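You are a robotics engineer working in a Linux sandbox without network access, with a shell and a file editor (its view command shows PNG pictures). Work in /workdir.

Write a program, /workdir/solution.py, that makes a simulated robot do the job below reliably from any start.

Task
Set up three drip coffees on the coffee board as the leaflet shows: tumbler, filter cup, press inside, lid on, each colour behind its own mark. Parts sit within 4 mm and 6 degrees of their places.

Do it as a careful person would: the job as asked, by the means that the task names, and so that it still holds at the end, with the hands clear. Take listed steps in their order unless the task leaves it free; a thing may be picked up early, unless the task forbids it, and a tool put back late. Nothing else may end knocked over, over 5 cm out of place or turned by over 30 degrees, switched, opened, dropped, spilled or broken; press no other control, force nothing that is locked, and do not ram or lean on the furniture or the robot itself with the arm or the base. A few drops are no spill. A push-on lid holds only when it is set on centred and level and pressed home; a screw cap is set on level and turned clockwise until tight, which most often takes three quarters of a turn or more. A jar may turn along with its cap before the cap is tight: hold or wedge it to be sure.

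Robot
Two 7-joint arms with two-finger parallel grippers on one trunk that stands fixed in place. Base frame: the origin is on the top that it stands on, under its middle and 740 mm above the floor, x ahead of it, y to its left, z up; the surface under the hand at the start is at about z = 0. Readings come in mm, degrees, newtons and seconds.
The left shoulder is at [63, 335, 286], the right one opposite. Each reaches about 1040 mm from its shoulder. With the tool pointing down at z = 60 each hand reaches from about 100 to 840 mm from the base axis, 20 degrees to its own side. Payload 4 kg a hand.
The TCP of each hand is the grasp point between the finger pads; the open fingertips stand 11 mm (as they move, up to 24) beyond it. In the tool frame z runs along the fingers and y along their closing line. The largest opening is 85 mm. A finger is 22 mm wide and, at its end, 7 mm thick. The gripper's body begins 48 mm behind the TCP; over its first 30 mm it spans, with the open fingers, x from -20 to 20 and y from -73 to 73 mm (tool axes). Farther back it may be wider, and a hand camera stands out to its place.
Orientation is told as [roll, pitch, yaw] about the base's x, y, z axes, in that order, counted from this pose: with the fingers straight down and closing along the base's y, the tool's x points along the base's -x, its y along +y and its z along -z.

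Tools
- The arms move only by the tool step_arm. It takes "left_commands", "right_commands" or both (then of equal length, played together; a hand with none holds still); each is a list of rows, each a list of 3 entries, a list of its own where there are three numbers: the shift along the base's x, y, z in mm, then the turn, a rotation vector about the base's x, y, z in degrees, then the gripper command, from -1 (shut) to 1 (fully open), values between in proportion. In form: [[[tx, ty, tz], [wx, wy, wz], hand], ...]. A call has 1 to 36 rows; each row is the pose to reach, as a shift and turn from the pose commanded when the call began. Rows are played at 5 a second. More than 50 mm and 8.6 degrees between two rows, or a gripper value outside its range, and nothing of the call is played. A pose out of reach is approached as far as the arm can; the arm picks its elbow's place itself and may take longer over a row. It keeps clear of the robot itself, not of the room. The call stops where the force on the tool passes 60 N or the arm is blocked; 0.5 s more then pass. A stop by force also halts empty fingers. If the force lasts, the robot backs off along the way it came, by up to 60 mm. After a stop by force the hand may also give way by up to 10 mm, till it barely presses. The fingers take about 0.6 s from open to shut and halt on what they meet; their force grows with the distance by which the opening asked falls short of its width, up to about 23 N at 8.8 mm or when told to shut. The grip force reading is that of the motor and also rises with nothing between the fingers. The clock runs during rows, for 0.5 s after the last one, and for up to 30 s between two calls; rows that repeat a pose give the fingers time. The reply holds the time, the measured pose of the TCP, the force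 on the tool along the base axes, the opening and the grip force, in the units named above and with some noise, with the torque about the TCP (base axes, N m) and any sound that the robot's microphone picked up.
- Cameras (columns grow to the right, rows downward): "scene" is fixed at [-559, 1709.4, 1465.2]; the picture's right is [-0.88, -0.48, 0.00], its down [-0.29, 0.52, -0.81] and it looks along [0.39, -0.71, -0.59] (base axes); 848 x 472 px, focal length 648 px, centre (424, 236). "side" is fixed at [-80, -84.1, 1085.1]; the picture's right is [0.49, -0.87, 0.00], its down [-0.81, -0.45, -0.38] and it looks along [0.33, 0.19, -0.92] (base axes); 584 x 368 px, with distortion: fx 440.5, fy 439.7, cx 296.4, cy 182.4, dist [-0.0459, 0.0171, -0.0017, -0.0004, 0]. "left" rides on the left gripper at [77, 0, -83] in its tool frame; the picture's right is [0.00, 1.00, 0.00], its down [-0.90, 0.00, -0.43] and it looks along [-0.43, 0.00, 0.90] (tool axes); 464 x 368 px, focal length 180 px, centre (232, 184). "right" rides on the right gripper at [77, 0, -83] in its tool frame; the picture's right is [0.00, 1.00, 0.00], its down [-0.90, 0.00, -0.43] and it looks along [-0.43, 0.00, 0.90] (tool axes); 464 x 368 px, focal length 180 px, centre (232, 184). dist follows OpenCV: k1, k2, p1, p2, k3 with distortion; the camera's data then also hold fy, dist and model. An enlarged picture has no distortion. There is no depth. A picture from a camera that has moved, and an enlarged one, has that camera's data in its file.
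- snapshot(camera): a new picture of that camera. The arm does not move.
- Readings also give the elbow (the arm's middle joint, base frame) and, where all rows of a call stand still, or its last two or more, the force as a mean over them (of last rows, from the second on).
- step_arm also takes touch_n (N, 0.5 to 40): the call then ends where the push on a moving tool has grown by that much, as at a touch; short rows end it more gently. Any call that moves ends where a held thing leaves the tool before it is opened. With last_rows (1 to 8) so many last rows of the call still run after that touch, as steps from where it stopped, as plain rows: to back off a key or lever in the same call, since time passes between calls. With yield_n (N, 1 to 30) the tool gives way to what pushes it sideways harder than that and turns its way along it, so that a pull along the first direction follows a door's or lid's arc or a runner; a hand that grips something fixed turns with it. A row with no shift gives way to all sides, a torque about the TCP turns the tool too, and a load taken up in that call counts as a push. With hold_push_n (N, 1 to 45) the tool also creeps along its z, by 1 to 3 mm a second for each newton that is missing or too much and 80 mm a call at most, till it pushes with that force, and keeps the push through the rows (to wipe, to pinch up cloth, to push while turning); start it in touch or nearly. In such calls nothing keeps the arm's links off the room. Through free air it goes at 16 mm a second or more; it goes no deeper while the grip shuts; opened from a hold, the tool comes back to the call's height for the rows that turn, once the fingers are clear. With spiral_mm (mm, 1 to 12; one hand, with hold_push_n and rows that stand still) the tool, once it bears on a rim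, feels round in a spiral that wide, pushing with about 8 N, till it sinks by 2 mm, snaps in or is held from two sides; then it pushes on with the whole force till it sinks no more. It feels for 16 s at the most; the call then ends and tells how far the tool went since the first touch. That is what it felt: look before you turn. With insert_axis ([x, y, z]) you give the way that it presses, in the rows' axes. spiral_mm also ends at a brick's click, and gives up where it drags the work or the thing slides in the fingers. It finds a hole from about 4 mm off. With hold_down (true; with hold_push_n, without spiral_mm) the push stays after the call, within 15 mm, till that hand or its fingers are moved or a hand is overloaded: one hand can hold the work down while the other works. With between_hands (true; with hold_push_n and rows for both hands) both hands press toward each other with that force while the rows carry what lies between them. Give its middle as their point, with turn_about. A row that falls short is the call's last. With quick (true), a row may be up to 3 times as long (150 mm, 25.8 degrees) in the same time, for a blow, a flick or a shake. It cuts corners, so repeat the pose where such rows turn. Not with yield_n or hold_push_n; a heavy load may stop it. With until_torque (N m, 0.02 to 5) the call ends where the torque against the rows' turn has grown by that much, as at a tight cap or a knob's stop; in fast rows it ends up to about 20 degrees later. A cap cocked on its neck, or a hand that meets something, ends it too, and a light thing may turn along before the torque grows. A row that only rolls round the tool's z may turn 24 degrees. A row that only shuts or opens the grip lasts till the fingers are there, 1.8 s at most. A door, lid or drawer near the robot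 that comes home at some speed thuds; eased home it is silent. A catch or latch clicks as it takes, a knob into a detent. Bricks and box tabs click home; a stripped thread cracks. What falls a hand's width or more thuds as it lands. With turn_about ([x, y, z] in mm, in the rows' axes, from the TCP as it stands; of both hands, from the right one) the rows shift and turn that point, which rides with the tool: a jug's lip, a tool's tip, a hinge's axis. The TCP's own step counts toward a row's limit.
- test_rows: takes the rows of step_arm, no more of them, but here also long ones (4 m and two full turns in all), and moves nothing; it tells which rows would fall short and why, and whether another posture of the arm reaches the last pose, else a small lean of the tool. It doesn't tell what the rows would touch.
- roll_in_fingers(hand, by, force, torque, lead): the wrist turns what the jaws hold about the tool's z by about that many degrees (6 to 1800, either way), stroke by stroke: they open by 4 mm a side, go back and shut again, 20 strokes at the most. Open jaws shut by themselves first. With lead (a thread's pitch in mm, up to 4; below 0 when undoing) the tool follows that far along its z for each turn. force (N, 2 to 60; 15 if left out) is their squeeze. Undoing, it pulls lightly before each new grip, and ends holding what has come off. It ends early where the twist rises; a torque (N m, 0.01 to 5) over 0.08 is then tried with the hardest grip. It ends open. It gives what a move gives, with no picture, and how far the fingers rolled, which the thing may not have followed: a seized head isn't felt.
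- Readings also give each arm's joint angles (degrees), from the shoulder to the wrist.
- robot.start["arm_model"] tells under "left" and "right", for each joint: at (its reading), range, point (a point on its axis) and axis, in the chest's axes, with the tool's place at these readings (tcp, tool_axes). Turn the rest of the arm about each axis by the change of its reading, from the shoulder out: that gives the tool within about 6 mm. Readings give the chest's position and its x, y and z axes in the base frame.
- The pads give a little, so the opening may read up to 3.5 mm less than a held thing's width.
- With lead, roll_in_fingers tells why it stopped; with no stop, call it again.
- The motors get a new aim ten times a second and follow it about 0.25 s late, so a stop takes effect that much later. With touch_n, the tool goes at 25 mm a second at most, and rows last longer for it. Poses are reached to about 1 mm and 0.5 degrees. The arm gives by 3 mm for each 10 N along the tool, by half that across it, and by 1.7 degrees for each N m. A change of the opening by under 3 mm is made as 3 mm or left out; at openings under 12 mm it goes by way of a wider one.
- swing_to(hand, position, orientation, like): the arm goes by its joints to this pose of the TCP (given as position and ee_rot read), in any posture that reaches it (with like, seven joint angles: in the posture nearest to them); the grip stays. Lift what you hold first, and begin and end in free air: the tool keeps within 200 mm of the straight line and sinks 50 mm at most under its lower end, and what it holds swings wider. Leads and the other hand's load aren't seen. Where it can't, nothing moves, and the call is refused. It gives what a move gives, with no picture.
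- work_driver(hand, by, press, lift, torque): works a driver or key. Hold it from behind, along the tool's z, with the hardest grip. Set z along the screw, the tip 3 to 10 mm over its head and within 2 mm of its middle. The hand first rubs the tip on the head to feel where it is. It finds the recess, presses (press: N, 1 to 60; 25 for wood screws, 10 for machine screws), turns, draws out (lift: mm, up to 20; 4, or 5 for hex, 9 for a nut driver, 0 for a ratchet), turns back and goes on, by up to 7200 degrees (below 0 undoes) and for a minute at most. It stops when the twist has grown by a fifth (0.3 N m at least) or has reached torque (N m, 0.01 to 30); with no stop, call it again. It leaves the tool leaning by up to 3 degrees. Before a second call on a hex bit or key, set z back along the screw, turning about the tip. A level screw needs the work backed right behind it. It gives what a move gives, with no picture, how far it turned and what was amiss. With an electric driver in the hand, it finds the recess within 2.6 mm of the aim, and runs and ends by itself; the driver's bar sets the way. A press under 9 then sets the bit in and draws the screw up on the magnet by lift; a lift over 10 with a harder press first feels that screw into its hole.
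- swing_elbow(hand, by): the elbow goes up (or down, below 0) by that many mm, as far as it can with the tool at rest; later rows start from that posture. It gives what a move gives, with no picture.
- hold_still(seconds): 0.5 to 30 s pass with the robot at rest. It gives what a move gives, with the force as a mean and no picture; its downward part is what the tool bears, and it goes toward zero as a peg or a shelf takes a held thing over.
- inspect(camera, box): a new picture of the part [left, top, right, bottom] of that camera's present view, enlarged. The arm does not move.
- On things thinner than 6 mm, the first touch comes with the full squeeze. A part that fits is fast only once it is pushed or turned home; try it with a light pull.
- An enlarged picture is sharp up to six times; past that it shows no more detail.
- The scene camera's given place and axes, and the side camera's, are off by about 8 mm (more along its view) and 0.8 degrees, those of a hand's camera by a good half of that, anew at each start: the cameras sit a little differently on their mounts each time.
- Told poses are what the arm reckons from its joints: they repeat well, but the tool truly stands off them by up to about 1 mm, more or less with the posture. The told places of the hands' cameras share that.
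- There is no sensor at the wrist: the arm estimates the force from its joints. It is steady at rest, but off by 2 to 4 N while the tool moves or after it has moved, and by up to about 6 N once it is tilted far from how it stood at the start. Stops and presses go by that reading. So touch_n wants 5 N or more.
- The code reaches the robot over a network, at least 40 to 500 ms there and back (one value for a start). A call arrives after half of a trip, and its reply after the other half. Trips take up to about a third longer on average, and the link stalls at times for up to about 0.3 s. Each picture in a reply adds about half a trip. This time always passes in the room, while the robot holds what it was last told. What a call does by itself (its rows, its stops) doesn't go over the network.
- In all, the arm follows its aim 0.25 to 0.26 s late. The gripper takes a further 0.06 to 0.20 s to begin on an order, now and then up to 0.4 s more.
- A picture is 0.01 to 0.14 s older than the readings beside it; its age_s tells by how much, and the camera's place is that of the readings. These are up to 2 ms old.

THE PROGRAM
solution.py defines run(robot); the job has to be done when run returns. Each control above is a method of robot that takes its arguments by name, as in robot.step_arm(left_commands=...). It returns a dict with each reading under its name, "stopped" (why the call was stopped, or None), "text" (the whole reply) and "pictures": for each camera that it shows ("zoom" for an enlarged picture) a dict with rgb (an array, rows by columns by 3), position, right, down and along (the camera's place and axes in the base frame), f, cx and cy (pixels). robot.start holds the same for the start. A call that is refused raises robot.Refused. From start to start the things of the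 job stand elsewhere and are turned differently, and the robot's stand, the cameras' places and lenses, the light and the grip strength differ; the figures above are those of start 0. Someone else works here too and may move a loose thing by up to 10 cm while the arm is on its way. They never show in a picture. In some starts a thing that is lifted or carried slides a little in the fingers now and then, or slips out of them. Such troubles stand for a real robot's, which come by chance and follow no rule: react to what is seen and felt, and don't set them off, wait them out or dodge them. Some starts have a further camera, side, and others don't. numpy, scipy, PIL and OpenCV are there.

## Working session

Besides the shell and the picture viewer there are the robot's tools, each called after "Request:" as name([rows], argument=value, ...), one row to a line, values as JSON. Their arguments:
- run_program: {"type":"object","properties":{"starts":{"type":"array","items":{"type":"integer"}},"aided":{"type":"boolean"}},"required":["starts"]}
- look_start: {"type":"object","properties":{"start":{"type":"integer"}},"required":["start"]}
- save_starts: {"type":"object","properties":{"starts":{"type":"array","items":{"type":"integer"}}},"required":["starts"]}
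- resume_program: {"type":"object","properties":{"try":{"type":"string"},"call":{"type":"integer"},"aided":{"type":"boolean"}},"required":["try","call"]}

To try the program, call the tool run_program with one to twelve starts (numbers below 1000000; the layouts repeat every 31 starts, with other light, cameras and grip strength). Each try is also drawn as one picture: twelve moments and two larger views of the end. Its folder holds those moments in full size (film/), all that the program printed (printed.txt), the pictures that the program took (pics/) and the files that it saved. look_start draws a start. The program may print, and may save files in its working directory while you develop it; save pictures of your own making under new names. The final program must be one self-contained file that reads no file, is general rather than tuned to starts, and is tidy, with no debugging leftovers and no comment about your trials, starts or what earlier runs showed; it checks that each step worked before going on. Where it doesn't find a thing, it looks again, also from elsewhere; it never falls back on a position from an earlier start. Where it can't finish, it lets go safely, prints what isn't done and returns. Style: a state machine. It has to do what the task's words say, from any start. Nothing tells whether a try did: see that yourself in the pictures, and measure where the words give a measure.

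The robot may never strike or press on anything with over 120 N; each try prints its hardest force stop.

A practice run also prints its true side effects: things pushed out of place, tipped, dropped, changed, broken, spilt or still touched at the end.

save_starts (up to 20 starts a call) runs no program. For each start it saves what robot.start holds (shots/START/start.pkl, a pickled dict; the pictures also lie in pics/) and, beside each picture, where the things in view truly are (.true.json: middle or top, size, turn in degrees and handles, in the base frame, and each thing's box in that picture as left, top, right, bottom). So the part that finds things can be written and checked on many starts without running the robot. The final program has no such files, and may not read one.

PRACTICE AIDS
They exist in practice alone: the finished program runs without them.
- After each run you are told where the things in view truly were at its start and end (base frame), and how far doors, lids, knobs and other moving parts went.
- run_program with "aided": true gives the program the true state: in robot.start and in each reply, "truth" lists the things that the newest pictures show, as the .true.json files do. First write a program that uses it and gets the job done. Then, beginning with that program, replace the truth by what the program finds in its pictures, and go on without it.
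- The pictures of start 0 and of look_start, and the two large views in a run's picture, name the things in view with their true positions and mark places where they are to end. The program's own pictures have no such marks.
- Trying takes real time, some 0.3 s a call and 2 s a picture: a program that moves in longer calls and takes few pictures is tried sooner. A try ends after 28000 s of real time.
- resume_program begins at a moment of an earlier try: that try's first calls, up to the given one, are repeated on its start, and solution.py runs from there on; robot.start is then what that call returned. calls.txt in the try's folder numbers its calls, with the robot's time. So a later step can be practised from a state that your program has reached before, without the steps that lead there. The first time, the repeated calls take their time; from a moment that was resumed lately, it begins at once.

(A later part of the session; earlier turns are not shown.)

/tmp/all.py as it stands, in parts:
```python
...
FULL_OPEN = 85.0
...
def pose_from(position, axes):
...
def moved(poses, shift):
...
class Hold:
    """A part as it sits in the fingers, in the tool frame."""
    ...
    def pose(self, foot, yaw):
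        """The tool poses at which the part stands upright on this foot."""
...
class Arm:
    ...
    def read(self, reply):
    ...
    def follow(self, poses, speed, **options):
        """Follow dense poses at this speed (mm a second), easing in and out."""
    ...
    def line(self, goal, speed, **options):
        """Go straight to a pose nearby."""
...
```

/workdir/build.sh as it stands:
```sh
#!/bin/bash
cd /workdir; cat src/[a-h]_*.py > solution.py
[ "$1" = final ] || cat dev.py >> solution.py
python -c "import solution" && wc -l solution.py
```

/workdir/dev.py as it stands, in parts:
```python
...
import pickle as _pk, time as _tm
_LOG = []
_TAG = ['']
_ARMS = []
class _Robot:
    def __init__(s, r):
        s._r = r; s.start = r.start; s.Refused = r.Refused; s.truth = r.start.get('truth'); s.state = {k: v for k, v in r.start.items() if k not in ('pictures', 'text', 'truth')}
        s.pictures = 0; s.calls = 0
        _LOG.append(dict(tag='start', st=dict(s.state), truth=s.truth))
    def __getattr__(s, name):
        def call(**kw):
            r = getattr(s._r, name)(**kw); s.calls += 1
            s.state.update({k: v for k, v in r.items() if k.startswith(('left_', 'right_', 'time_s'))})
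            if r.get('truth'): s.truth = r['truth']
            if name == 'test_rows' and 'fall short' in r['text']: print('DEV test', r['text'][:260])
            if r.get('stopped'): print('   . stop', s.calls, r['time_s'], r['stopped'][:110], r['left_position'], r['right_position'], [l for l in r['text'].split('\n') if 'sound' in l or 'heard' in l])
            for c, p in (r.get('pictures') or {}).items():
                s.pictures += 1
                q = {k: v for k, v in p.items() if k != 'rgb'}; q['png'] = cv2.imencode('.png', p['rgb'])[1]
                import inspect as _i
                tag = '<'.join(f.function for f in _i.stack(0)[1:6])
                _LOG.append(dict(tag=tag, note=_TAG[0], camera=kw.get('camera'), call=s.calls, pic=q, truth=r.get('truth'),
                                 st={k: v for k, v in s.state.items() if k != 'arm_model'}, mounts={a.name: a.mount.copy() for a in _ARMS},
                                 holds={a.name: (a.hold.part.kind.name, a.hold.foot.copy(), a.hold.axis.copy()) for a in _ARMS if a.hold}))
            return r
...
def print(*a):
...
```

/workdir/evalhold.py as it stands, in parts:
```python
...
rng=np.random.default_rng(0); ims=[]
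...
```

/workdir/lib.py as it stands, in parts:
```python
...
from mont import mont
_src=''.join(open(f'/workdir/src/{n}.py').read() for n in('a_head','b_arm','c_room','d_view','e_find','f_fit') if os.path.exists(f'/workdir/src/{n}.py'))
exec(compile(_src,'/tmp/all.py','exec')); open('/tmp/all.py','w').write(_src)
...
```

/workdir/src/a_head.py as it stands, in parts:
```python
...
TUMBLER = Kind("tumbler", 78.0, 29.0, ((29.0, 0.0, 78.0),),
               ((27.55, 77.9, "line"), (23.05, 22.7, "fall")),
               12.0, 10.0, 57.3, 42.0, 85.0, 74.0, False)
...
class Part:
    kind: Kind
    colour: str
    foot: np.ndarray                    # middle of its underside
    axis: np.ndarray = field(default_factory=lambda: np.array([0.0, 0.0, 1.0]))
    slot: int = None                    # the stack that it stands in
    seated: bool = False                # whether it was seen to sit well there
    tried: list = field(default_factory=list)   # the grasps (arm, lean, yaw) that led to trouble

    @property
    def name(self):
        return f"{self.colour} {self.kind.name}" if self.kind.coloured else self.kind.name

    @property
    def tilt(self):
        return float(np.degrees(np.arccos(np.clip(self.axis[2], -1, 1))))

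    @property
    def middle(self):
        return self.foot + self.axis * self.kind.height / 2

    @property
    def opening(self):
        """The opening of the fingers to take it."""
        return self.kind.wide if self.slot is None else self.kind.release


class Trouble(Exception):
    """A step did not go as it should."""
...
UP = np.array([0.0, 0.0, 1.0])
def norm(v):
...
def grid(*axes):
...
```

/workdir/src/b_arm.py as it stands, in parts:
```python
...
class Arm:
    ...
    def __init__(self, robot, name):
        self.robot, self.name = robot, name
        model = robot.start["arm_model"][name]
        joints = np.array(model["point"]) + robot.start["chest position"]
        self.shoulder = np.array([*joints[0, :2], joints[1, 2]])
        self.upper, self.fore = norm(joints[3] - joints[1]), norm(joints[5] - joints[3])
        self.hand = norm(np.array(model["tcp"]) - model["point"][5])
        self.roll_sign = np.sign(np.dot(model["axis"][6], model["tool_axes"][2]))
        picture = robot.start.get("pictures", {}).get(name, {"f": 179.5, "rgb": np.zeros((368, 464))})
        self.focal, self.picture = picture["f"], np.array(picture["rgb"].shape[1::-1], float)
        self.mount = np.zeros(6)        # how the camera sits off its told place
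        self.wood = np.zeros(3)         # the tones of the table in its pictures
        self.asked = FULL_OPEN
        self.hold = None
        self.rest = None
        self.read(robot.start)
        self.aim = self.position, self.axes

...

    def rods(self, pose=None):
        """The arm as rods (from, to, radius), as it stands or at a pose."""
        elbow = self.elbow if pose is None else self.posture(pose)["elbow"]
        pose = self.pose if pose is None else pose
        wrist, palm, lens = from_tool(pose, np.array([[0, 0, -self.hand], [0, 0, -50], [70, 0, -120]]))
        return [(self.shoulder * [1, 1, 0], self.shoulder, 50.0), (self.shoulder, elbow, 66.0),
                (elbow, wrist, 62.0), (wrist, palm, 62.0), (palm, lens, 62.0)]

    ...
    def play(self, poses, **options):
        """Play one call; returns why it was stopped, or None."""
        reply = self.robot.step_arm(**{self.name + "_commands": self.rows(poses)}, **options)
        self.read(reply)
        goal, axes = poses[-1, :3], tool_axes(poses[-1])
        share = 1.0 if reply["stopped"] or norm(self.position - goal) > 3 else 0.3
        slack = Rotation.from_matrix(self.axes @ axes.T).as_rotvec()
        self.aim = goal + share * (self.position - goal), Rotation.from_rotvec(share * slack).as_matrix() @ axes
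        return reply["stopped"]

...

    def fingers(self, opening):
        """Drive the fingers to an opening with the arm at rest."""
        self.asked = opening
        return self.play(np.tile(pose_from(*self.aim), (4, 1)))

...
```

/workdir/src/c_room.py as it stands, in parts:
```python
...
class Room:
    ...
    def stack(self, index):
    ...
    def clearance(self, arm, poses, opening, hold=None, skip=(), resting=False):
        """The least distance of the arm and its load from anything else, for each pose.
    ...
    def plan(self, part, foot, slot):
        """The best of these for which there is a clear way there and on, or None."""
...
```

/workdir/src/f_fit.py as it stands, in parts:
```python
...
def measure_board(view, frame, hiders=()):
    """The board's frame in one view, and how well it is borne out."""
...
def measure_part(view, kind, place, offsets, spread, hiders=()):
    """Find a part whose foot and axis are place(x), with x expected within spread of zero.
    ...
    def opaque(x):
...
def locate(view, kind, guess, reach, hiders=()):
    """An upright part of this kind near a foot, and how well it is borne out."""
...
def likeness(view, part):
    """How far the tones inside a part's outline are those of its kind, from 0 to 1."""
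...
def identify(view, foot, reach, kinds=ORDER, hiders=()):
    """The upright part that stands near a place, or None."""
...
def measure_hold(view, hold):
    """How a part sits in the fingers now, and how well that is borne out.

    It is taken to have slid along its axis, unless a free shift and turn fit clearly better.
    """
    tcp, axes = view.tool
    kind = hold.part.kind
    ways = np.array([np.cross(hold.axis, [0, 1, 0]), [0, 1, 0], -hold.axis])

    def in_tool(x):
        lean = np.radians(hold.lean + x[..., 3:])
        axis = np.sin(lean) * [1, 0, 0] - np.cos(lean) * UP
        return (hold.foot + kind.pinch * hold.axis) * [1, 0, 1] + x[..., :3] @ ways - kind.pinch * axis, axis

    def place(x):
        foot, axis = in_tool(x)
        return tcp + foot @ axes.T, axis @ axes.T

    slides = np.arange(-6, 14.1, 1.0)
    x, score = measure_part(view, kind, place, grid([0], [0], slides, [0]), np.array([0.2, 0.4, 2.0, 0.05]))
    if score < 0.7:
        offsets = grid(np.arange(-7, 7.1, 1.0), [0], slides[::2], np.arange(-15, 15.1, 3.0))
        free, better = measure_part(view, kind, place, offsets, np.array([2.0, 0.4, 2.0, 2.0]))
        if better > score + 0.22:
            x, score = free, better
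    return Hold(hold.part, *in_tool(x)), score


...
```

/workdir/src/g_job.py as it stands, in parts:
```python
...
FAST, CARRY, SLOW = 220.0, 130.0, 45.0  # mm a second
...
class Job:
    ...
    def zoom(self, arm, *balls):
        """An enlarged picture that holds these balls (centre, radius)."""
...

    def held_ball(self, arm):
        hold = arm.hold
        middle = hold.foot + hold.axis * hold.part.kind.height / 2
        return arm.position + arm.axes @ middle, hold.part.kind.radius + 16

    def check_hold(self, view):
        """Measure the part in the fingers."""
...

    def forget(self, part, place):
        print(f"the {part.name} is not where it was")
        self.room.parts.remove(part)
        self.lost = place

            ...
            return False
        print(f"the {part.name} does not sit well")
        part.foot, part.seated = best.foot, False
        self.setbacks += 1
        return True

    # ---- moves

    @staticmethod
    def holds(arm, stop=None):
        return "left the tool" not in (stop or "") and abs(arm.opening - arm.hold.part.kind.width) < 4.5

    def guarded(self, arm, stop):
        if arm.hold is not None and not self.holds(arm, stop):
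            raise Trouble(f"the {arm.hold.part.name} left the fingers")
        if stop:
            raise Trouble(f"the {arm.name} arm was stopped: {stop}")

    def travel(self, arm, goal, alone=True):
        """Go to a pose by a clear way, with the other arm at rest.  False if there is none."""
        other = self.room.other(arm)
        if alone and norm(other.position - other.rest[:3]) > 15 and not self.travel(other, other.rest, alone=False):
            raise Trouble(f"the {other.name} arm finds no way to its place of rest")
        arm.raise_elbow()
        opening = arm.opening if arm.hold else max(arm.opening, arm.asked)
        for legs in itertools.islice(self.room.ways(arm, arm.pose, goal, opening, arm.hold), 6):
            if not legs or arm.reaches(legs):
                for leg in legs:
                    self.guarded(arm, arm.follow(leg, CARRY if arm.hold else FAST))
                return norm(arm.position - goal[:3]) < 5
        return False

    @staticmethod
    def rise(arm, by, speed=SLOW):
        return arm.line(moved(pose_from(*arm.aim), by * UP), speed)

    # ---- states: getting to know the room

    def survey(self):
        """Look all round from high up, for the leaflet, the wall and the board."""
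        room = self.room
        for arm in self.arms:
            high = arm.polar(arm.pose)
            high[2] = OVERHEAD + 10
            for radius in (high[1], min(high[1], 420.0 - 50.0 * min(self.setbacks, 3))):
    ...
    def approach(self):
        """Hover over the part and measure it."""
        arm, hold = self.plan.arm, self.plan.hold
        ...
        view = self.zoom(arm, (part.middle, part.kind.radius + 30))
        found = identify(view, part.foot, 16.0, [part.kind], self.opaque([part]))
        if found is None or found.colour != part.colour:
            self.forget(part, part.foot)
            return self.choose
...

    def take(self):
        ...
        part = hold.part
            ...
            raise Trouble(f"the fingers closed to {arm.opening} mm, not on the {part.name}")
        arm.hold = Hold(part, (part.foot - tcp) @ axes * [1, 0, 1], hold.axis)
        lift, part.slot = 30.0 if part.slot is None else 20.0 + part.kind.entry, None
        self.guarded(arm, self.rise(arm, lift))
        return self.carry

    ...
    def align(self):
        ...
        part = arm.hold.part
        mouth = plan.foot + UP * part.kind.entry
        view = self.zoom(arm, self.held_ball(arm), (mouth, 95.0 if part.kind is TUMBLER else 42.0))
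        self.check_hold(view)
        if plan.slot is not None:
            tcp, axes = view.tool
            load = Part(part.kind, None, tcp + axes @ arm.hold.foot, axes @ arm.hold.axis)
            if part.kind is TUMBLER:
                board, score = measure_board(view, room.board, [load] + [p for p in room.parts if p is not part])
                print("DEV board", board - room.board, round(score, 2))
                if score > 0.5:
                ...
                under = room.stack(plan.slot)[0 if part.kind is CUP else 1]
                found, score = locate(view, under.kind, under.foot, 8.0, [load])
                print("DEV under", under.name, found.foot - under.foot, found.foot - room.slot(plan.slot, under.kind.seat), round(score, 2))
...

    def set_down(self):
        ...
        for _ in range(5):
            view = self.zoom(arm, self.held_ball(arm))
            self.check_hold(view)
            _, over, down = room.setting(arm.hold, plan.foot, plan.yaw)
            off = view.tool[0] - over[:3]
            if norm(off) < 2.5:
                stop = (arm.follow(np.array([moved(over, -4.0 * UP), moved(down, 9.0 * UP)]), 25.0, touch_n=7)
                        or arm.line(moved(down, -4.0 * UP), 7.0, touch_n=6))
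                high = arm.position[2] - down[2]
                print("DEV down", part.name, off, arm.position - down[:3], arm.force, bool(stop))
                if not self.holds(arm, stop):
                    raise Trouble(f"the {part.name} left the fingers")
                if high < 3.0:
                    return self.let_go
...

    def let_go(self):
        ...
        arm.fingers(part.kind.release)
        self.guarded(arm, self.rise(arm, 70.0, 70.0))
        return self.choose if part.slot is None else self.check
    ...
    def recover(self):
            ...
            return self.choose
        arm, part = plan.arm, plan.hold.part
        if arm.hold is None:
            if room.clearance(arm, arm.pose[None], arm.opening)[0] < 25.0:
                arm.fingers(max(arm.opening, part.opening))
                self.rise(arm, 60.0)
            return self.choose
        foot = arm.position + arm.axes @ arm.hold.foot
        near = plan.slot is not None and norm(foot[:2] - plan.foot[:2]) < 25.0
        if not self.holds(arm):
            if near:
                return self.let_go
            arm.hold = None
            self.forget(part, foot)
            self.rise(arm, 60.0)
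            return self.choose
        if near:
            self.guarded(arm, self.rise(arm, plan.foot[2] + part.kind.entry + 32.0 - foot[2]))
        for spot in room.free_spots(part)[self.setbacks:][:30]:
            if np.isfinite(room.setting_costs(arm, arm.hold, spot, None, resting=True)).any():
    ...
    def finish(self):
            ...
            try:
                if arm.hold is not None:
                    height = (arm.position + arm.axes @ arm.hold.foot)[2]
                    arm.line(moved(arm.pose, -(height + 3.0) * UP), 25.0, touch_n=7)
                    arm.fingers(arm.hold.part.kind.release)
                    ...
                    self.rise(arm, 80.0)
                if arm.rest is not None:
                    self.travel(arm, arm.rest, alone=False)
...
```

```bash
cd /workdir && cat > ed.py <<'E'
def sub(f,old,new):
    s=open(f).read(); assert s.count(old)==1,(f,old,s.count(old)); open(f,'w').write(s.replace(old,new))
def between(f,a,b,new):
    s=open(f).read(); i=s.index(a); j=s.index(b,i) if b else len(s); open(f,'w').write(s[:i]+new+s[j:])
A,B,C,D,E,F,G=[f'/workdir/src/{n}.py' for n in('a_head','b_arm','c_room','d_view','e_find','f_fit','g_job')]
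DEV='/workdir/dev.py'
E
python - <<'E'
from ed import *
sub(B,'''        self.hold = None
        self.rest = None
''','''        self.hold = None
        self.slipped = False            # whether what it took last has left the tool
        self.rest = None
''')
sub(B,'''        self.read(reply)
        goal, axes''','''        self.read(reply)
        self.slipped |= "left the tool" in (reply["stopped"] or "")
        goal, axes''')
sub(B,'''    def rods(self, pose=None):''','''    @property
    def holds(self):
        return not self.slipped and abs(self.opening - self.hold.part.kind.width) < 4.5

    @property
    def load(self):
        """The held part as it stands in the base frame."""
        part = self.hold.part
        return Part(part.kind, part.colour, self.aim[0] + self.aim[1] @ self.hold.foot, self.aim[1] @ self.hold.axis)

    def rods(self, pose=None):''')
sub(B,'''    def fingers(self, opening):''','''    def rise(self, by, speed=60.0, **options):
        return self.line(moved(pose_from(*self.aim), by * UP), speed, **options)

    def fingers(self, opening):''')
between(G,'    @staticmethod\n    def holds','    def travel','''    @staticmethod
    def guarded(arm, stop):
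        if arm.hold is not None and not arm.holds:
            raise Trouble(f"the {arm.hold.part.name} left the fingers")
        if stop:
            raise Trouble(f"the {arm.name} arm was stopped: {stop}")

''')
between(G,'    @staticmethod\n    def rise','    # ---- states: getting','''    @staticmethod
    def put_down(arm):
        """Lower whatever is still in the fingers till it bears, and take the hand off it."""
        if arm.opening > 3.0:
            arm.rise(-arm.load.foot[2] - 3.0, 25.0, touch_n=7)
            arm.fingers(min(FULL_OPEN, max(arm.hold.part.kind.release, arm.opening + 14.0)))
        arm.hold = None
        arm.rise(70.0)

''')
between(G,'    def held_ball','    def forget','''    def check_hold(self, arm, *balls):
        """Measure the part in the fingers, in a picture that holds these balls too."""
        load = arm.load
        view = self.zoom(arm, (load.middle, load.kind.radius + 18), *balls)
        hold, score = measure_hold(view, arm.hold)
        print("DEV hold", hold.part.name, hold.foot - arm.hold.foot, round(hold.lean - arm.hold.lean, 1), round(score, 2))
        if score > 0.35:
            arm.hold = hold
        elif self.plan.slot is not None:
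            raise Trouble(f"the {hold.part.name} cannot be made out in the fingers")
        return view

''')
sub(G,'''        found = identify(view, part.foot, 16.0, [part.kind], self.opaque([part]))
        if found is None or found.colour != part.colour:
''','''        found, score = locate(view, part.kind, part.foot, 16.0, self.opaque([part]))
        if score * (likeness(view, found) if part.slot is None else 1.0) < 0.45 or found.colour != part.colour:
''')
sub(G,'''        arm.hold = Hold(part, (part.foot - tcp) @ axes * [1, 0, 1], hold.axis)
        lift, part.slot = 30.0 if part.slot is None else 20.0 + part.kind.entry, None
        self.guarded(arm, self.rise(arm, lift))
''','''        arm.hold, arm.slipped = Hold(part, (part.foot - tcp) @ axes * [1, 0, 1], hold.axis), False
        lift, part.slot = 30.0 if part.slot is None else 20.0 + part.kind.entry, None
        self.guarded(arm, arm.rise(lift, SLOW))
''')
sub(G,'''        mouth = plan.foot + UP * part.kind.entry
        view = self.zoom(arm, self.held_ball(arm), (mouth, 95.0 if part.kind is TUMBLER else 42.0))
        self.check_hold(view)
        if plan.slot is not None:
            tcp, axes = view.tool
            load = Part(part.kind, None, tcp + axes @ arm.hold.foot, axes @ arm.hold.axis)
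            if part.kind is TUMBLER:
                board, score = measure_board(view, room.board, [load] + [p for p in room.parts if p is not part])
''','''        view = self.check_hold(arm, (plan.foot + UP * part.kind.entry, 95.0 if part.kind is TUMBLER else 42.0))
        if plan.slot is not None:
            if part.kind is TUMBLER:
                board, score = measure_board(view, room.board, [arm.load] + [p for p in room.parts if p is not part])
''')
sub(G,"under.foot, 8.0, [load])","under.foot, 8.0, [arm.load])")
sub(G,'''            view = self.zoom(arm, self.held_ball(arm))
            self.check_hold(view)
            _, over, down''','''            view = self.check_hold(arm)
            _, over, down''')
sub(G,'''                if not self.holds(arm, stop):
                    raise Trouble(f"the {part.name} left the fingers")
''','''                self.guarded(arm, None)
''')
sub(G,'''                stop = (arm.follow(np.array([moved(over, -4.0 * UP), moved(down, 9.0 * UP)]), 25.0, touch_n=7)
                        or arm.line(moved(down, -4.0 * UP), 7.0, touch_n=6))
''','''                if not arm.follow(np.array([moved(over, -4.0 * UP), moved(down, 9.0 * UP)]), 25.0, touch_n=7):
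                    arm.line(moved(down, -4.0 * UP), 7.0, touch_n=6)
''')
sub(G,"arm.force, bool(stop))","arm.force)")
sub(G,"self.guarded(arm, self.rise(arm, 70.0, 70.0))","self.guarded(arm, arm.rise(70.0))")
between(G,'        arm, part = plan.arm, plan.hold.part\n        if arm.hold is None:','        for spot in room.free','''        arm, part = plan.arm, plan.hold.part
        if arm.hold is None:
            if room.clearance(arm, arm.pose[None], arm.opening)[0] < 20.0:
                arm.fingers(max(arm.opening, part.opening))
                arm.rise(60.0)
            return self.choose
        foot = arm.load.foot
        near = plan.slot is not None and norm(foot[:2] - plan.foot[:2]) < 25.0
        if not arm.holds:
            self.put_down(arm)
            if near:
                part.foot, part.slot = plan.foot, plan.slot
                return self.check
            self.forget(part, foot)
            return self.choose
        if near:
            self.guarded(arm, arm.rise(plan.foot[2] + part.kind.entry + 32.0 - foot[2], SLOW))
''')
between(G,'''                if arm.hold is not None:
                    height''','                if arm.rest is not None:','''                if arm.hold is not None:
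                    self.put_down(arm)
''')
sub(F,'''    slides = np.arange(-6, 14.1, 1.0)
    x, score = measure_part(view, kind, place, grid([0], [0], slides, [0]), np.array([0.2, 0.4, 2.0, 0.05]))''','''    slides = np.arange(-6.0, kind.height - kind.pinch)
    x, score = measure_part(view, kind, place, grid([0], [0], slides, [0]), np.array([0.2, 0.4, 5.0, 0.05]))''')
sub(F,"[0], slides[::2], np.arange(-15","[0], slides[:20:2], np.arange(-15")
sub(DEV,'''            r = getattr(s._r, name)(**kw); s.calls += 1
''','''            drop = None
            if name == 'step_arm' and _DROP:
                import inspect as _i
                fs = [f.function for f in _i.stack(0)[1:7]]
                a = next((a for a in _ARMS if a.hold is not None and a.name + '_commands' in kw), None)
                if a is not None and a.hold.part.kind.name in _DROP and a.holds and any(f in fs for f in ('carry', 'align')) and getattr(a.hold.part, 'tilt') < 20:
                    rows = kw[a.name + '_commands']
                    hit = np.flatnonzero(s.rng.random(len(rows)) < _DROP[a.hold.part.kind.name])
                    if len(hit):
                        i = hit[0]; g = min(1.0, 2 * (a.hold.part.kind.width + 7) / 85 - 1)
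                        kw[a.name + '_commands'] = rows[:i] + [[q[0], q[1], g] for q in rows[i:i + 4]]; drop = a, kw[a.name + '_commands'][-1], fs
            r = getattr(s._r, name)(**kw); s.calls += 1
            if drop:
                r = s._r.step_arm(**{drop[0].name + '_commands': [[[0, 0, 0], [0, 0, 0], -1]] * 5}); s.calls += 1
                r['stopped'] = 'INJECTED: the held thing left the tool'
                print('DEV drop', drop[0].hold.part.name, 'align' if 'align' in drop[2] else 'carry', np.array(r[drop[0].name + '_position']), r[drop[0].name + '_opening'])
''')
sub(DEV,"        s.pictures = 0; s.calls = 0\n","        s.pictures = 0; s.calls = 0; s.rng = np.random.default_rng(int(abs(sum(r.start['left_position'])) * 10) + _SEED)\n")
sub(DEV,"_LOG = []\n","_LOG = []\n_SEED = 0\n_DROP = {}\n")
E
./build.sh; timeout 550 python evalhold.py 010_start1 010_start4 010_start20 010_start13 2>&1 | grep " 1 "; (python plantest.py 0 4 > w0.txt &  python plantest.py 2 4 > w1.txt; wait); sort -n w0.txt w1.txt | cut -c1-220
```

```text
1697 solution.py
tumbler align 1 12 mean [-0.  -0.3 -0.   0. ] sd [0.2 0.3 0.3 0.1] max [0.4 0.9 0.8 0.2] score [0.55, 0.7]
tumbler set_down 1 12 mean [-0.  -0.3  0.   0. ] sd [0.2 0.3 0.3 0.1] max [0.4 0.8 0.7 0.2] score [0.68, 0.9]
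cup align 1 12 mean [ 0.   0.1  0.1 -0.1] sd [0.3 0.4 0.2 0.1] max [0.6 0.8 0.5 0.2] score [0.7, 0.96]
cup set_down 1 12 mean [ 0.1  0.1  0.1 -0.1] sd [0.3 0.4 0.2 0.1] max [0.6 0.8 0.4 0.2] score [0.87, 0.98]
press align 1 11 mean [-0.2 -0.2  0.   0. ] sd [0.3 0.4 0.4 0. ] max [0.6 0.9 0.8 0. ] score [0.8, 0.92]
press set_down 1 11 mean [-0.  -0.2  0.   0. ] sd [0.4 0.4 0.6 0. ] max [0.8 0.8 1.6 0. ] score [0.66, 0.84]
lid align 1 12 mean [-0.3  0.1  0.2 -0. ] sd [0.2 0.4 0.3 0. ] max [0.6 0.8 0.7 0. ] score [0.81, 0.95]
lid set_down 1 13 mean [-0.2  0.1  0.4 -0. ] sd [0.5 0.4 0.4 0. ] max [0.9 0.8 1.5 0. ] score [0.59, 0.87]
0 t:L0/0.0 t:L0/0.1 t:L0/0.0 c:R0/0.0 c:R0/0.1 c:R0/0.0 p:R8/3.5 [L-15/1.1 [196. 437.]>[380. 340.]] p:L0/0.2 p:L-8/0.3 l:R-28/1.8 l:R-8/0.3 l:R0/0.3 12s
2 t:L0/0.0 t:L0/0.0 t:L-8/0.2 c:R0/0.0 c:R0/0.0 c:R0/0.0 p:R-8/3.2 p:L-8/0.3 [L-22/1.7 [141. 437.]>[380. 420.]] p:L0/0.1 l:R-28/1.8 l:R-15/1.3 l:R-8/0.3 13s
4 t:L-15/0.5 t:L0/0.2 t:L0/0.1 c:R0/0.0 c:R0/0.0 c:R0/0.0 p:L-8/1.6 p:R8/3.3 p:L-8/0.9 l:R-8/0.5 l:R-28/1.8 l:R-8/0.3 14s
6 t:L0/0.0 t:L0/0.0 t:L0/0.0 c:R0/0.0 c:R0/0.0 c:R0/0.1 p:L-8/1.2 p:R0/2.8 [L-15/0.8 [213. 448.]>[420. 340.]] p:L0/0.1 l:R-22/1.2 l:R-22/1.2 l:R-22/1.7 17s
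8 t:L0/0.1 t:L0/0.0 t:L0/0.0 c:R0/0.0 c:R-8/0.4 c:R0/0.0 p:R-8/2.7 p:L-8/0.3 p:L-8/0.3 l:R-22/1.2 l:R-8/0.3 l:R-8/0.3 10s
10 t:L-15/0.5 t:L0/0.0 t:L0/0.0 c:R0/0.0 c:R0/0.0 c:R0/0.0 p:L-8/0.3 [L-15/0.8 [186. 463.]>[340. 500.]] p:L0/0.2 p:L0/0.2 l:R-22/1.5 l:R-8/0.3 l:R-22/1.2 11s
12 t:L0/0.1 t:L0/0.0 t:L-15/0.9 c:R0/0.1 c:R0/0.1 c:R0/0.0 [L-28/2.1 [173. 334.]>[380. 420.]] p:L0/0.1 p:L-8/1.0 [L-22/1.3 [155. 464.]>[380. 420.]] p:L-8/0.3 l:R-22/1.2 l:R-8/0.3 l:R-22/1.2 12s
14 t:L-8/0.2 t:L0/0.0 t:L0/0.0 c:R0/0.1 c:R0/0.1 c:R0/0.0 p:R-8/2.7 p:R8/3.6 p:L-8/0.5 l:R-28/1.8 l:R-22/1.2 l:R-28/2.5 12s
16 t:L0/0.0 t:L0/0.0 t:L0/1.1 c:R0/0.0 c:R0/0.1 c:R0/0.4 p:L-8/0.3 p:R-8/2.7 p:L-8/0.3 l:R-34/2.6 l:R-8/0.5 l:R-8/0.4 12s
18 t:L0/0.2 t:L0/0.0 t:L0/0.0 c:R0/0.0 c:R0/0.1 c:R0/0.0 p:R8/2.7 [L-22/1.3 [194. 410.]>[340. 500.]] p:L0/0.2 p:L-8/0.3 l:R-28/1.8 l:R-8/0.3 l:R-8/0.3 16s
20 t:R0/0.0 t:L0/0.1 t:L-15/0.6 c:R0/0.0 c:R0/0.1 c:R-22/1.3 p:L0/0.1 p:L-8/0.3 p:R-8/2.7 l:R-8/0.3 l:R-8/0.3 l:R-8/0.6 14s
22 t:L8/0.4 t:L-8/0.1 t:L-22/1.3 c:R0/0.1 c:R15/1.2 c:R0/0.0 p:R-8/0.3 p:R0/0.1 p:L-8/0.3 l:R0/0.2 l:R0/0.2 l:R0/0.2 11s
24 t:L0/0.0 t:L0/0.0 t:L0/0.0 c:R-8/0.4 c:R0/0.2 c:R0/0.2 p:L-8/0.3 p:L0/0.2 p:R0/1.6 l:R-22/1.2 l:R-22/1.2 l:R0/0.2 11s
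26 t:L0/0.0 t:L0/0.0 t:L0/0.1 c:R0/0.1 c:R0/0.0 c:R0/0.0 p:L-8/1.4 p:R0/2.9 p:R8/4.2 l:R-22/1.3 l:R-15/0.7 l:R-28/2.5 17s
28 t:L0/0.0 t:L0/0.0 t:L-8/0.3 c:R0/0.0 c:R0/0.0 c:R0/0.1 p:R-8/2.6 p:L-8/0.8 p:L-8/0.4 l:R-8/0.3 l:R0/0.2 l:R-22/1.2 12s
30 t:L-8/0.1 t:L0/0.3 t:L0/0.2 c:R0/0.0 c:R0/0.0 c:R0/0.0 p:R0/2.2 p:R-8/3.6 p:L-8/1.2 l:R-22/1.6 l:R-22/1.6 l:R-8/0.3 15s
```

```bash
cd /workdir && sed -i "s/^_DROP = .*/_DROP = dict(tumbler=.012, cup=.014, press=.014, lid=.014)/" dev.py && ./build.sh
```

```text
1697 solution.py
```

Request:
run_program(starts=[17,18,19,21,23,24], aided=true)

```text
start 17: the program ran to its end; ended at 1425 s after 737 calls; force stops 0; side effects: none; picture: runs/012_start17/film.png
truly, at the start (base frame, mm): coffee board middle [222.0, -52.0, 11.0], turned -81.0 degrees; milk tumbler middle [383.0, 123.0, 39.0], turned -21.0 degrees; filter cup middle [357.0, -426.0, 33.0], turned -92.0 degrees; filter press middle [183.0, 201.0, 15.0], turned -92.0 degrees; filter lid middle [150.0, -409.0, 15.0], turned -68.0 degrees; milk tumbler middle [437.0, 259.0, 39.0], turned -76.0 degrees; filter cup middle [489.0, -497.0, 33.0], turned -119.0 degrees; filter press middle [298.0, 263.0, 15.0], turned -90.0 degrees; filter lid middle [287.0, -292.0, 15.0], turned -148.0 degrees; milk tumbler middle [357.0, 390.0, 39.0], turned -114.0 degrees; filter cup middle [436.0, -297.0, 33.0], turned -84.0 degrees; filter press middle [232.0, 364.0, 15.0], turned -45.0 degrees; filter lid middle [255.0, -432.0, 15.0], turned -92.0 degrees; leaflet middle [554.0, -14.0, 133.0], turned -92.0 degrees
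truly, at the end (base frame, mm): coffee board middle [222.0, -52.0, 11.0], turned -81.0 degrees; milk tumbler middle [245.0, -154.0, 51.0], turned -51.0 degrees; filter cup middle [214.0, 54.0, 117.0], turned -40.0 degrees; filter press middle [246.0, -154.0, 127.0], turned -116.0 degrees; filter lid middle [214.0, 55.0, 159.0], turned 81.0 degrees; milk tumbler middle [230.0, -51.0, 51.0], turned -131.0 degrees; filter cup middle [230.0, -50.0, 117.0], turned -60.0 degrees; filter press middle [230.0, -51.0, 127.0], turned -150.0 degrees; filter lid middle [230.0, -50.0, 159.0], turned -88.0 degrees; milk tumbler middle [214.0, 53.0, 51.0], turned 171.0 degrees; filter cup middle [246.0, -154.0, 117.0], turned -8.0 degrees; filter press middle [214.0, 55.0, 127.0], turned -61.0 degrees; filter lid middle [246.0, -154.0, 159.0], turned -2.0 degrees
[146 278.9] carry: the tumbler left the fingers
[147 281.5] the tumbler is not where it was
[210 410.8] carry: the red cup left the fingers
[211 413.4] the red cup is not where it was
[225 437.3] the red cup is not where it was
[248 482.0] carry: the silver cup left the fingers
[249 484.6] the silver cup is not where it was
[327 642.3] carry: the press left the fingers
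[328 644.9] the press is not where it was
[440 874.1] carry: the silver lid left the fingers
[441 876.7] the silver lid is not where it was
[518 1024.0] the silver lid is not where it was
[524 1034.0] the press is not where it was
[529 1043.1] the silver cup is not where it was
[534 1051.6] the tumbler is not where it was
[542 1064.2] the gold lid does not sit well
[547 1072.5] the red lid does not sit well
[737 1424.7] not done: the tumbler behind the silver mark
[737 1424.7] not done: the cup behind the silver mark
[737 1424.7] not done: the press behind the silver mark
[737 1424.7] not done: the lid behind the silver mark
[737 1424.7] not done: the lid behind the gold mark
[737 1424.7] not done: the lid behind the red mark
[737 1424.7] dev: calls 737 pictures 175 robot time 1424.7 cpu 110

start 18: the program ran to its end; ended at 703 s after 413 calls; force stops 0; side effects: none; picture: runs/012_start18/film.png
truly, at the start (base frame, mm): coffee board middle [303.0, 155.0, 11.0], turned -90.0 degrees; milk tumbler middle [370.0, 370.0, 39.0], turned -90.0 degrees; filter cup middle [460.0, -208.0, 33.0], turned -113.0 degrees; filter press middle [183.0, 262.0, 15.0], turned 93.0 degrees; filter lid middle [181.0, -305.0, 15.0], turned -98.0 degrees; milk tumbler middle [364.0, 457.0, 39.0], turned 91.0 degrees; filter cup middle [356.0, -349.0, 33.0], turned 0.0 degrees; filter press middle [194.0, 410.0, 15.0], turned -116.0 degrees; filter lid middle [140.0, -81.0, 15.0], turned -121.0 degrees; milk tumbler middle [361.0, 556.0, 39.0], turned -130.0 degrees; filter cup middle [377.0, -88.0, 33.0], turned -89.0 degrees; filter press middle [191.0, 548.0, 15.0], turned -107.0 degrees; filter lid middle [265.0, -195.0, 15.0], turned -124.0 degrees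; leaflet middle [575.0, 159.0, 133.0], turned -77.0 degrees
truly, at the end (base frame, mm): coffee board middle [303.0, 155.0, 11.0], turned -90.0 degrees; milk tumbler middle [311.0, 49.0, 51.0], turned -165.0 degrees; filter cup middle [311.0, 261.0, 117.0], turned -82.0 degrees; filter press middle [312.0, 49.0, 127.0], turned 49.0 degrees; filter lid middle [311.0, 261.0, 159.0], turned -114.0 degrees; milk tumbler middle [311.0, 155.0, 51.0], turned -14.0 degrees; filter cup middle [312.0, 156.0, 117.0], turned 31.0 degrees; filter press middle [311.0, 261.0, 127.0], turned 169.0 degrees; filter lid middle [312.0, 156.0, 159.0], turned -151.0 degrees; milk tumbler middle [310.0, 260.0, 51.0], turned 125.0 degrees; filter cup middle [312.0, 49.0, 117.0], turned -103.0 degrees; filter press middle [312.0, 156.0, 127.0], turned 133.0 degrees; filter lid middle [312.0, 50.0, 159.0], turned -109.0 degrees
[248 432.9] align: the press left the fingers
[352 606.0] the silver lid is not where it was
[413 702.6] three drip coffees are set up
[413 702.6] dev: calls 413 pictures 103 robot time 702.6 cpu 68

start 19: the program ran to its end; ended at 909 s after 441 calls; force stops 0; side effects: none; picture: runs/012_start19/film.png
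truly, at the start (base frame, mm): coffee board middle [253.0, -14.0, 11.0], turned -160.0 degrees; milk tumbler middle [448.0, 249.0, 39.0], turned -74.0 degrees; filter cup middle [483.0, -301.0, 33.0], turned -75.0 degrees; filter press middle [361.0, 162.0, 15.0], turned -116.0 degrees; filter lid middle [359.0, -302.0, 15.0], turned -81.0 degrees; milk tumbler middle [431.0, 352.0, 39.0], turned -75.0 degrees; filter cup middle [376.0, -451.0, 33.0], turned -60.0 degrees; filter press middle [192.0, 381.0, 15.0], turned -92.0 degrees; filter lid middle [258.0, -190.0, 15.0], turned 86.0 degrees; milk tumbler middle [477.0, 451.0, 39.0], turned -62.0 degrees; filter cup middle [468.0, -184.0, 33.0], turned -86.0 degrees; filter press middle [287.0, 407.0, 15.0], turned -127.0 degrees; filter lid middle [264.0, -348.0, 15.0], turned -109.0 degrees; leaflet middle [635.0, -7.0, 133.0], turned -91.0 degrees
truly, at the end (base frame, mm): coffee board middle [253.0, -14.0, 11.0], turned -160.0 degrees; milk tumbler middle [50.0, 101.0, 27.0], turned -40.0 degrees; filter cup middle [483.0, -301.0, 33.0], turned -75.0 degrees; filter press middle [361.0, 162.0, 15.0], turned -116.0 degrees; filter lid middle [359.0, -302.0, 15.0], turned -81.0 degrees; milk tumbler middle [157.0, -58.0, 51.0], turned -165.0 degrees; filter cup middle [376.0, -451.0, 33.0], turned -60.0 degrees; filter press middle [192.0, 381.0, 15.0], turned -92.0 degrees; filter lid middle [258.0, -190.0, 15.0], turned 86.0 degrees; milk tumbler middle [332.0, 247.0, 27.0], turned -70.0 degrees; filter cup middle [468.0, -184.0, 33.0], turned -86.0 degrees; filter press middle [287.0, 407.0, 15.0], turned -127.0 degrees; filter lid middle [264.0, -348.0, 15.0], turned -109.0 degrees
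[116 246.8] carry: the tumbler left the fingers
[117 249.6] the tumbler is not where it was
[164 350.6] carry: the tumbler left the fingers
[167 357.1] the tumbler is not where it was
[441 909.1] not done: the tumbler behind the silver mark
[441 909.1] not done: the tumbler behind the gold mark
[441 909.1] not done: the cup behind the silver mark
[441 909.1] not done: the cup behind the gold mark
[441 909.1] not done: the cup behind the red mark
[441 909.1] not done: the press behind the silver mark
[441 909.1] not done: the press behind the gold mark
[441 909.1] not done: the press behind the red mark
[441 909.1] not done: the lid behind the silver mark
[441 909.1] not done: the lid behind the gold mark
[441 909.1] not done: the lid behind the red mark
[441 909.1] dev: calls 441 pictures 103 robot time 909.1 cpu 72

start 21: the program ran to its end; ended at 731 s after 431 calls; force stops 0; side effects: none; picture: runs/012_start21/film.png
truly, at the start (base frame, mm): coffee board middle [277.0, 14.0, 11.0], turned -26.0 degrees; milk tumbler middle [387.0, 207.0, 39.0], turned -93.0 degrees; filter cup middle [394.0, -312.0, 33.0], turned -99.0 degrees; filter press middle [193.0, 216.0, 15.0], turned 57.0 degrees; filter lid middle [242.0, -411.0, 15.0], turned 4.0 degrees; milk tumbler middle [449.0, 321.0, 39.0], turned -61.0 degrees; filter cup middle [374.0, -419.0, 33.0], turned -95.0 degrees; filter press middle [195.0, 375.0, 15.0], turned -105.0 degrees; filter lid middle [207.0, -164.0, 15.0], turned -105.0 degrees; milk tumbler middle [441.0, 451.0, 39.0], turned -91.0 degrees; filter cup middle [363.0, -188.0, 33.0], turned -100.0 degrees; filter press middle [285.0, 349.0, 15.0], turned -105.0 degrees; filter lid middle [228.0, -297.0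, 15.0], turned -83.0 degrees; leaflet middle [581.0, -54.0, 133.0], turned -88.0 degrees
truly, at the end (base frame, mm): coffee board middle [277.0, 14.0, 11.0], turned -26.0 degrees; milk tumbler middle [186.0, 68.0, 51.0], turned -127.0 degrees; filter cup middle [232.0, -245.0, 34.0], turned 85.0 degrees; filter press middle [193.0, 216.0, 15.0], turned 57.0 degrees; filter lid middle [242.0, -411.0, 15.0], turned 4.0 degrees; milk tumbler middle [375.0, -26.0, 51.0], turned -91.0 degrees; filter cup middle [283.0, 23.0, 117.0], turned -65.0 degrees; filter press middle [195.0, 375.0, 15.0], turned -105.0 degrees; filter lid middle [188.0, -170.0, 15.0], turned -107.0 degrees; milk tumbler middle [282.0, 22.0, 51.0], turned 165.0 degrees; filter cup middle [375.0, -25.0, 117.0], turned -100.0 degrees; filter press middle [285.0, 349.0, 15.0], turned -105.0 degrees; filter lid middle [229.0, -297.0, 15.0], turned -83.0 degrees
[195 341.9] carry: the silver cup left the fingers
[196 344.4] the silver cup is not where it was
[431 730.5] not done: the cup behind the silver mark
[431 730.5] not done: the press behind the silver mark
[431 730.5] not done: the press behind the gold mark
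[431 730.5] not done: the press behind the red mark
[431 730.5] not done: the lid behind the silver mark
[431 730.5] not done: the lid behind the gold mark
[431 730.5] not done: the lid behind the red mark
[431 730.5] dev: calls 431 pictures 101 robot time 730.5 cpu 57

start 23: the program ran to its end; ended at 765 s after 416 calls; force stops 0; side effects: none; picture: runs/012_start23/film.png
truly, at the start (base frame, mm): coffee board middle [260.0, 130.0, 11.0], turned -90.0 degrees; milk tumbler middle [379.0, 323.0, 39.0], turned -79.0 degrees; filter cup middle [498.0, -182.0, 33.0], turned -126.0 degrees; filter press middle [237.0, 360.0, 15.0], turned 153.0 degrees; filter lid middle [215.0, -329.0, 15.0], turned -78.0 degrees; milk tumbler middle [363.0, 427.0, 39.0], turned 52.0 degrees; filter cup middle [361.0, -333.0, 33.0], turned -70.0 degrees; filter press middle [216.0, 457.0, 15.0], turned -120.0 degrees; filter lid middle [286.0, -107.0, 15.0], turned 165.0 degrees; milk tumbler middle [349.0, 552.0, 39.0], turned -90.0 degrees; filter cup middle [441.0, -46.0, 33.0], turned -75.0 degrees; filter press middle [261.0, 593.0, 15.0], turned -108.0 degrees; filter lid middle [136.0, -68.0, 15.0], turned -108.0 degrees; leaflet middle [566.0, 242.0, 133.0], turned -85.0 degrees
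truly, at the end (base frame, mm): coffee board middle [260.0, 130.0, 11.0], turned -90.0 degrees; milk tumbler middle [270.0, 23.0, 56.0], turned -166.0 degrees; filter cup middle [498.0, -182.0, 33.0], turned -126.0 degrees; filter press middle [237.0, 360.0, 15.0], turned 153.0 degrees; filter lid middle [215.0, -329.0, 15.0], turned -78.0 degrees; milk tumbler middle [363.0, 273.0, 26.0], turned -78.0 degrees; filter cup middle [361.0, -333.0, 33.0], turned -70.0 degrees; filter press middle [216.0, 457.0, 15.0], turned -120.0 degrees; filter lid middle [286.0, -107.0, 15.0], turned 165.0 degrees; milk tumbler middle [280.0, 500.0, 27.0], turned 118.0 degrees; filter cup middle [441.0, -46.0, 33.0], turned -75.0 degrees; filter press middle [261.0, 593.0, 15.0], turned -108.0 degrees; filter lid middle [136.0, -68.0, 15.0], turned -108.0 degrees
[130 228.4] align: the tumbler left the fingers
[137 239.5] the tumbler is not where it was
[171 302.2] align: the place for the tumbler is not where it was
[201 363.1] align: the place for the tumbler is not where it was
[230 418.6] set_down: the tumbler cannot be made out in the fingers
[236 434.2] carry: the tumbler left the fingers
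[237 436.7] the tumbler is not where it was
[267 495.1] set_down: the tumbler cannot be made out in the fingers
[284 526.8] the tumbler is not where it was
[313 578.1] set_down: the tumbler cannot be made out in the fingers
[328 606.8] the tumbler is not where it was
[361 666.0] set_down: the tumbler cannot be made out in the fingers
[379 697.3] the tumbler is not where it was
[405 743.2] set_down: the tumbler cannot be made out in the fingers
[410 754.6] carry: the tumbler left the fingers
[416 764.6] not done: the tumbler behind the silver mark
[416 764.6] not done: the tumbler behind the gold mark
[416 764.6] not done: the tumbler behind the red mark
[416 764.6] not done: the cup behind the silver mark
[416 764.6] not done: the cup behind the gold mark
[416 764.6] not done: the cup behind the red mark
[416 764.6] not done: the press behind the silver mark
[416 764.6] not done: the press behind the gold mark
[416 764.6] not done: the press behind the red mark
[416 764.6] not done: the lid behind the silver mark
[416 764.6] not done: the lid behind the gold mark
[416 764.6] not done: the lid behind the red mark
[416 764.6] dev: calls 416 pictures 99 robot time 764.6 cpu 85

start 24: the program ran to its end; ended at 782 s after 465 calls; force stops 0; side effects: none; picture: runs/012_start24/film.png
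truly, at the start (base frame, mm): coffee board middle [261.0, -120.0, 11.0], turned 34.0 degrees; milk tumbler middle [441.0, 76.0, 39.0], turned -78.0 degrees; filter cup middle [467.0, -513.0, 33.0], turned -96.0 degrees; filter press middle [164.0, 87.0, 15.0], turned -76.0 degrees; filter lid middle [138.0, -471.0, 15.0], turned -113.0 degrees; milk tumbler middle [373.0, 171.0, 39.0], turned 11.0 degrees; filter cup middle [357.0, -661.0, 33.0], turned -88.0 degrees; filter press middle [292.0, 118.0, 15.0], turned -104.0 degrees; filter lid middle [219.0, -377.0, 15.0], turned -67.0 degrees; milk tumbler middle [348.0, 256.0, 39.0], turned 16.0 degrees; filter cup middle [373.0, -377.0, 33.0], turned -71.0 degrees; filter press middle [161.0, 166.0, 15.0], turned -52.0 degrees; filter lid middle [360.0, -484.0, 15.0], turned -84.0 degrees; leaflet middle [585.0, -217.0, 133.0], turned -82.0 degrees
truly, at the end (base frame, mm): coffee board middle [261.0, -120.0, 11.0], turned 34.0 degrees; milk tumbler middle [170.0, -172.0, 51.0], turned -122.0 degrees; filter cup middle [171.0, -172.0, 117.0], turned -66.0 degrees; filter press middle [171.0, -171.0, 127.0], turned -61.0 degrees; filter lid middle [172.0, -171.0, 159.0], turned 52.0 degrees; milk tumbler middle [256.0, -113.0, 51.0], turned -62.0 degrees; filter cup middle [256.0, -112.0, 117.0], turned 106.0 degrees; filter press middle [256.0, -112.0, 127.0], turned -135.0 degrees; filter lid middle [257.0, -112.0, 159.0], turned 23.0 degrees; milk tumbler middle [344.0, -54.0, 51.0], turned -74.0 degrees; filter cup middle [345.0, -53.0, 117.0], turned -41.0 degrees; filter press middle [345.0, -54.0, 127.0], turned -62.0 degrees; filter lid middle [346.0, -53.0, 159.0], turned 5.0 degrees
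[142 234.8] take: the tumbler is not between the fingers
[148 243.7] the tumbler is not where it was
[250 418.9] carry: the gold cup left the fingers
[251 421.2] the gold cup is not where it was
[341 577.8] carry: the press left the fingers
[342 580.2] the press is not where it was
[465 781.8] three drip coffees are set up
[465 781.8] dev: calls 465 pictures 110 robot time 781.8 cpu 69
```

```bash
cd /workdir && cat > drops.py <<'E'
from lib import *
import re
for run in sys.argv[1:]:
    L=pickle.load(open(f'runs/{run}/log.pkl','rb'))
    for line in open(f'runs/{run}/dev.txt'):
        if 'left the tool' not in line: continue
        n=int(line[1:].split()[0]); hand=[l for l in L[1:] if l['call']<=n and l['tag'].startswith('zoom<take')][-1]
        h=hand['camera']; P=re.findall(r'\[(-?[\d.]+), (-?[\d.]+), (-?[\d.]+)\]',line); tcp=np.array(P[h=='right'],float)
        t0=min(hand['truth'],key=lambda t:norm(np.array(t['centre'])-hand['st'][h+'_position']))
        before=[(t['name'],np.array(t['centre'])) for l in L if l.get('call',0)<=n for t in l['truth'] or []]
        out={}
        for l in [l for l in L[1:] if l['call']>n][:7]:
            for t in l['truth'] or []:
                if not any(a==t['name'] and norm(c-t['centre'])<2.5 for a,c in before) and not l['holds']: out[(t['name'][-5:],tuple(int(x) for x in t['centre']),t['tilt'])]=1
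        print(run,n,'INJ' if 'INJ' in line else 'REAL',t0['name'],'from',t0['centre'][:2],'tcp',tcp,'h',round(tcp[2]-hand['st'][h+'_position'][2]),'->',list(out)[:4])
E
python drops.py 012_start{17,18,19,21,23,24}; sed -n '/^\[50[0-9]/,/^\[56/p' runs/012_start17/dev.txt | cut -c1-170; python -c "
import pickle;L=pickle.load(open('runs/012_start19/log.pkl','rb'));print([t for t in L[-1]['truth']][:2])"
```

```text
012_start17 146 INJ milk tumbler from [437.0, 259.0] tcp [438.  258.8 140.7] h 80 -> []
012_start17 210 INJ filter cup from [436.0, -297.0] tcp [ 287.5 -198.3  171.6] h 122 -> [('r cup', (337, -202, 38), 18)]
012_start17 248 INJ filter cup from [357.0, -426.0] tcp [ 331.4 -128.8  159.5] h 109 -> [('r cup', (384, -226, 33), 0), ('r cup', (339, -143, 33), 0)]
012_start17 327 INJ filter press from [183.0, 201.0] tcp [284.2 190.   73.6] h 30 -> [('press', (226, 198, 15), 0)]
012_start17 440 INJ filter lid from [150.0, -409.0] tcp [ 156.1 -415.8   97.2] h 55 -> [('r lid', (148, -405, 15), 0)]
012_start18 248 INJ filter press from [183.0, 262.0] tcp [308.1  47.5 203.5] h 160 -> [('press', (312, 49, 127), 0), ('press', (312, 156, 127), 0)]
012_start19 116 INJ milk tumbler from [448.0, 249.0] tcp [173.6  32.9 114.9] h 54 -> [('mbler', (50, 101, 27), 87)]
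012_start19 164 INJ milk tumbler from [477.0, 451.0] tcp [339.2 275.4  98. ] h 37 -> [('mbler', (332, 247, 27), 87)]
012_start21 195 INJ filter cup from [394.0, -312.0] tcp [241.1 -74.2 171.9] h 122 -> [('r cup', (232, -245, 34), 102), ('r lid', (188, -170, 15), 0)]
012_start23 130 INJ milk tumbler from [379.0, 323.0] tcp [268.2  26.7 115.6] h 54 -> [('mbler', (281, 66, 61), 0)]
012_start23 236 INJ milk tumbler from [380.0, 580.0] tcp [420.6 517.7  93.8] h 32 -> [('mbler', (319, 446, 27), 87)]
012_start23 410 INJ milk tumbler from [337.0, 548.0] tcp [380.9 217.6 117.8] h 57 -> []
012_start24 250 INJ filter cup from [357.0, -661.0] tcp [ 407.7 -604.6  104.9] h 55 -> [('r cup', (359, -652, 33), 0)]
012_start24 341 INJ filter press from [161.0, 166.0] tcp [282.   10.3 225.1] h 182 -> [('press', (230, 39, 15), 0)]
[505 998.2] DEV inspect [ 1.6  8.5 -1.5] 0.69
[514 1018.2] DEV seat silver lid [ 2.9 -2.6  0. ] 0.2 0.07
[518 1024.0] DEV seat silver lid [-0.7  2.8  0.1] 0.1 0.1
[518 1024.0] the silver lid is not where it was
[519 1024.0] DEV seat press [0. 0. 0.] 0.0 0.0
[524 1034.0] DEV seat press [ 0.1  0.1 -0.1] 0.1 0.07
[524 1034.0] the press is not where it was
[525 1034.0] DEV seat silver cup [ 0.2  0.2 -0. ] 0.3 0.02
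[529 1043.1] DEV seat silver cup [-1.5 -0.4  0.5] 0.8 0.05
[529 1043.1] the silver cup is not where it was
[530 1043.1] DEV seat tumbler [0. 0. 0.] 0.0 0.0
[534 1051.6] DEV seat tumbler [0. 0. 0.] 0.0 0.0
[534 1051.6] the tumbler is not where it was
[538 1056.6] DEV seat gold lid [-2.8  2.   5. ] 1.4 0.89
[542 1064.2] DEV seat gold lid [-2.9  0.7  4.1] 0.9 0.9
[542 1064.2] the gold lid does not sit well
[543 1064.2] DEV seat red lid [-4.1 -1.  -0.1] 0.2 0.98
[547 1072.5] DEV seat red lid [-4.  -0.6 -0.2] 0.2 0.82
[547 1072.5] the red lid does not sit well
[597 1160.7] DEV blob [ 240. -170.   12.] None
[646 1253.3] DEV blob [ 240. -170.   12.] None
[692 1339.0] DEV blob [ 245. -170.   12.] None
[737 1424.7] not done: the tumbler behind the silver mark
[737 1424.7] not done: the cup behind the silver mark
[737 1424.7] not done: the press behind the silver mark
[737 1424.7] not done: the lid behind the silver mark
[737 1424.7] not done: the lid behind the gold mark
[737 1424.7] not done: the lid behind the red mark
[737 1424.7] dev: calls 737 pictures 175 robot time 1424.7 cpu 110
[{'name': 'coffee board', 'centre': [253.0, -14.0, 11.0], 'size': [340.0, 110.0, 22.0], 'yaw': -160.0, 'tilt': 0, 'foot_top_z': [0.0, 22.0]}, {'name': 'milk tumbler', 'centre': [50.0, 101.0, 27.0], 'size': [58.0, 58.0, 78.0], 'yaw': -40.0, 'tilt': 87, 'foot_top_z': [-13.0, 66.0]}]
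```

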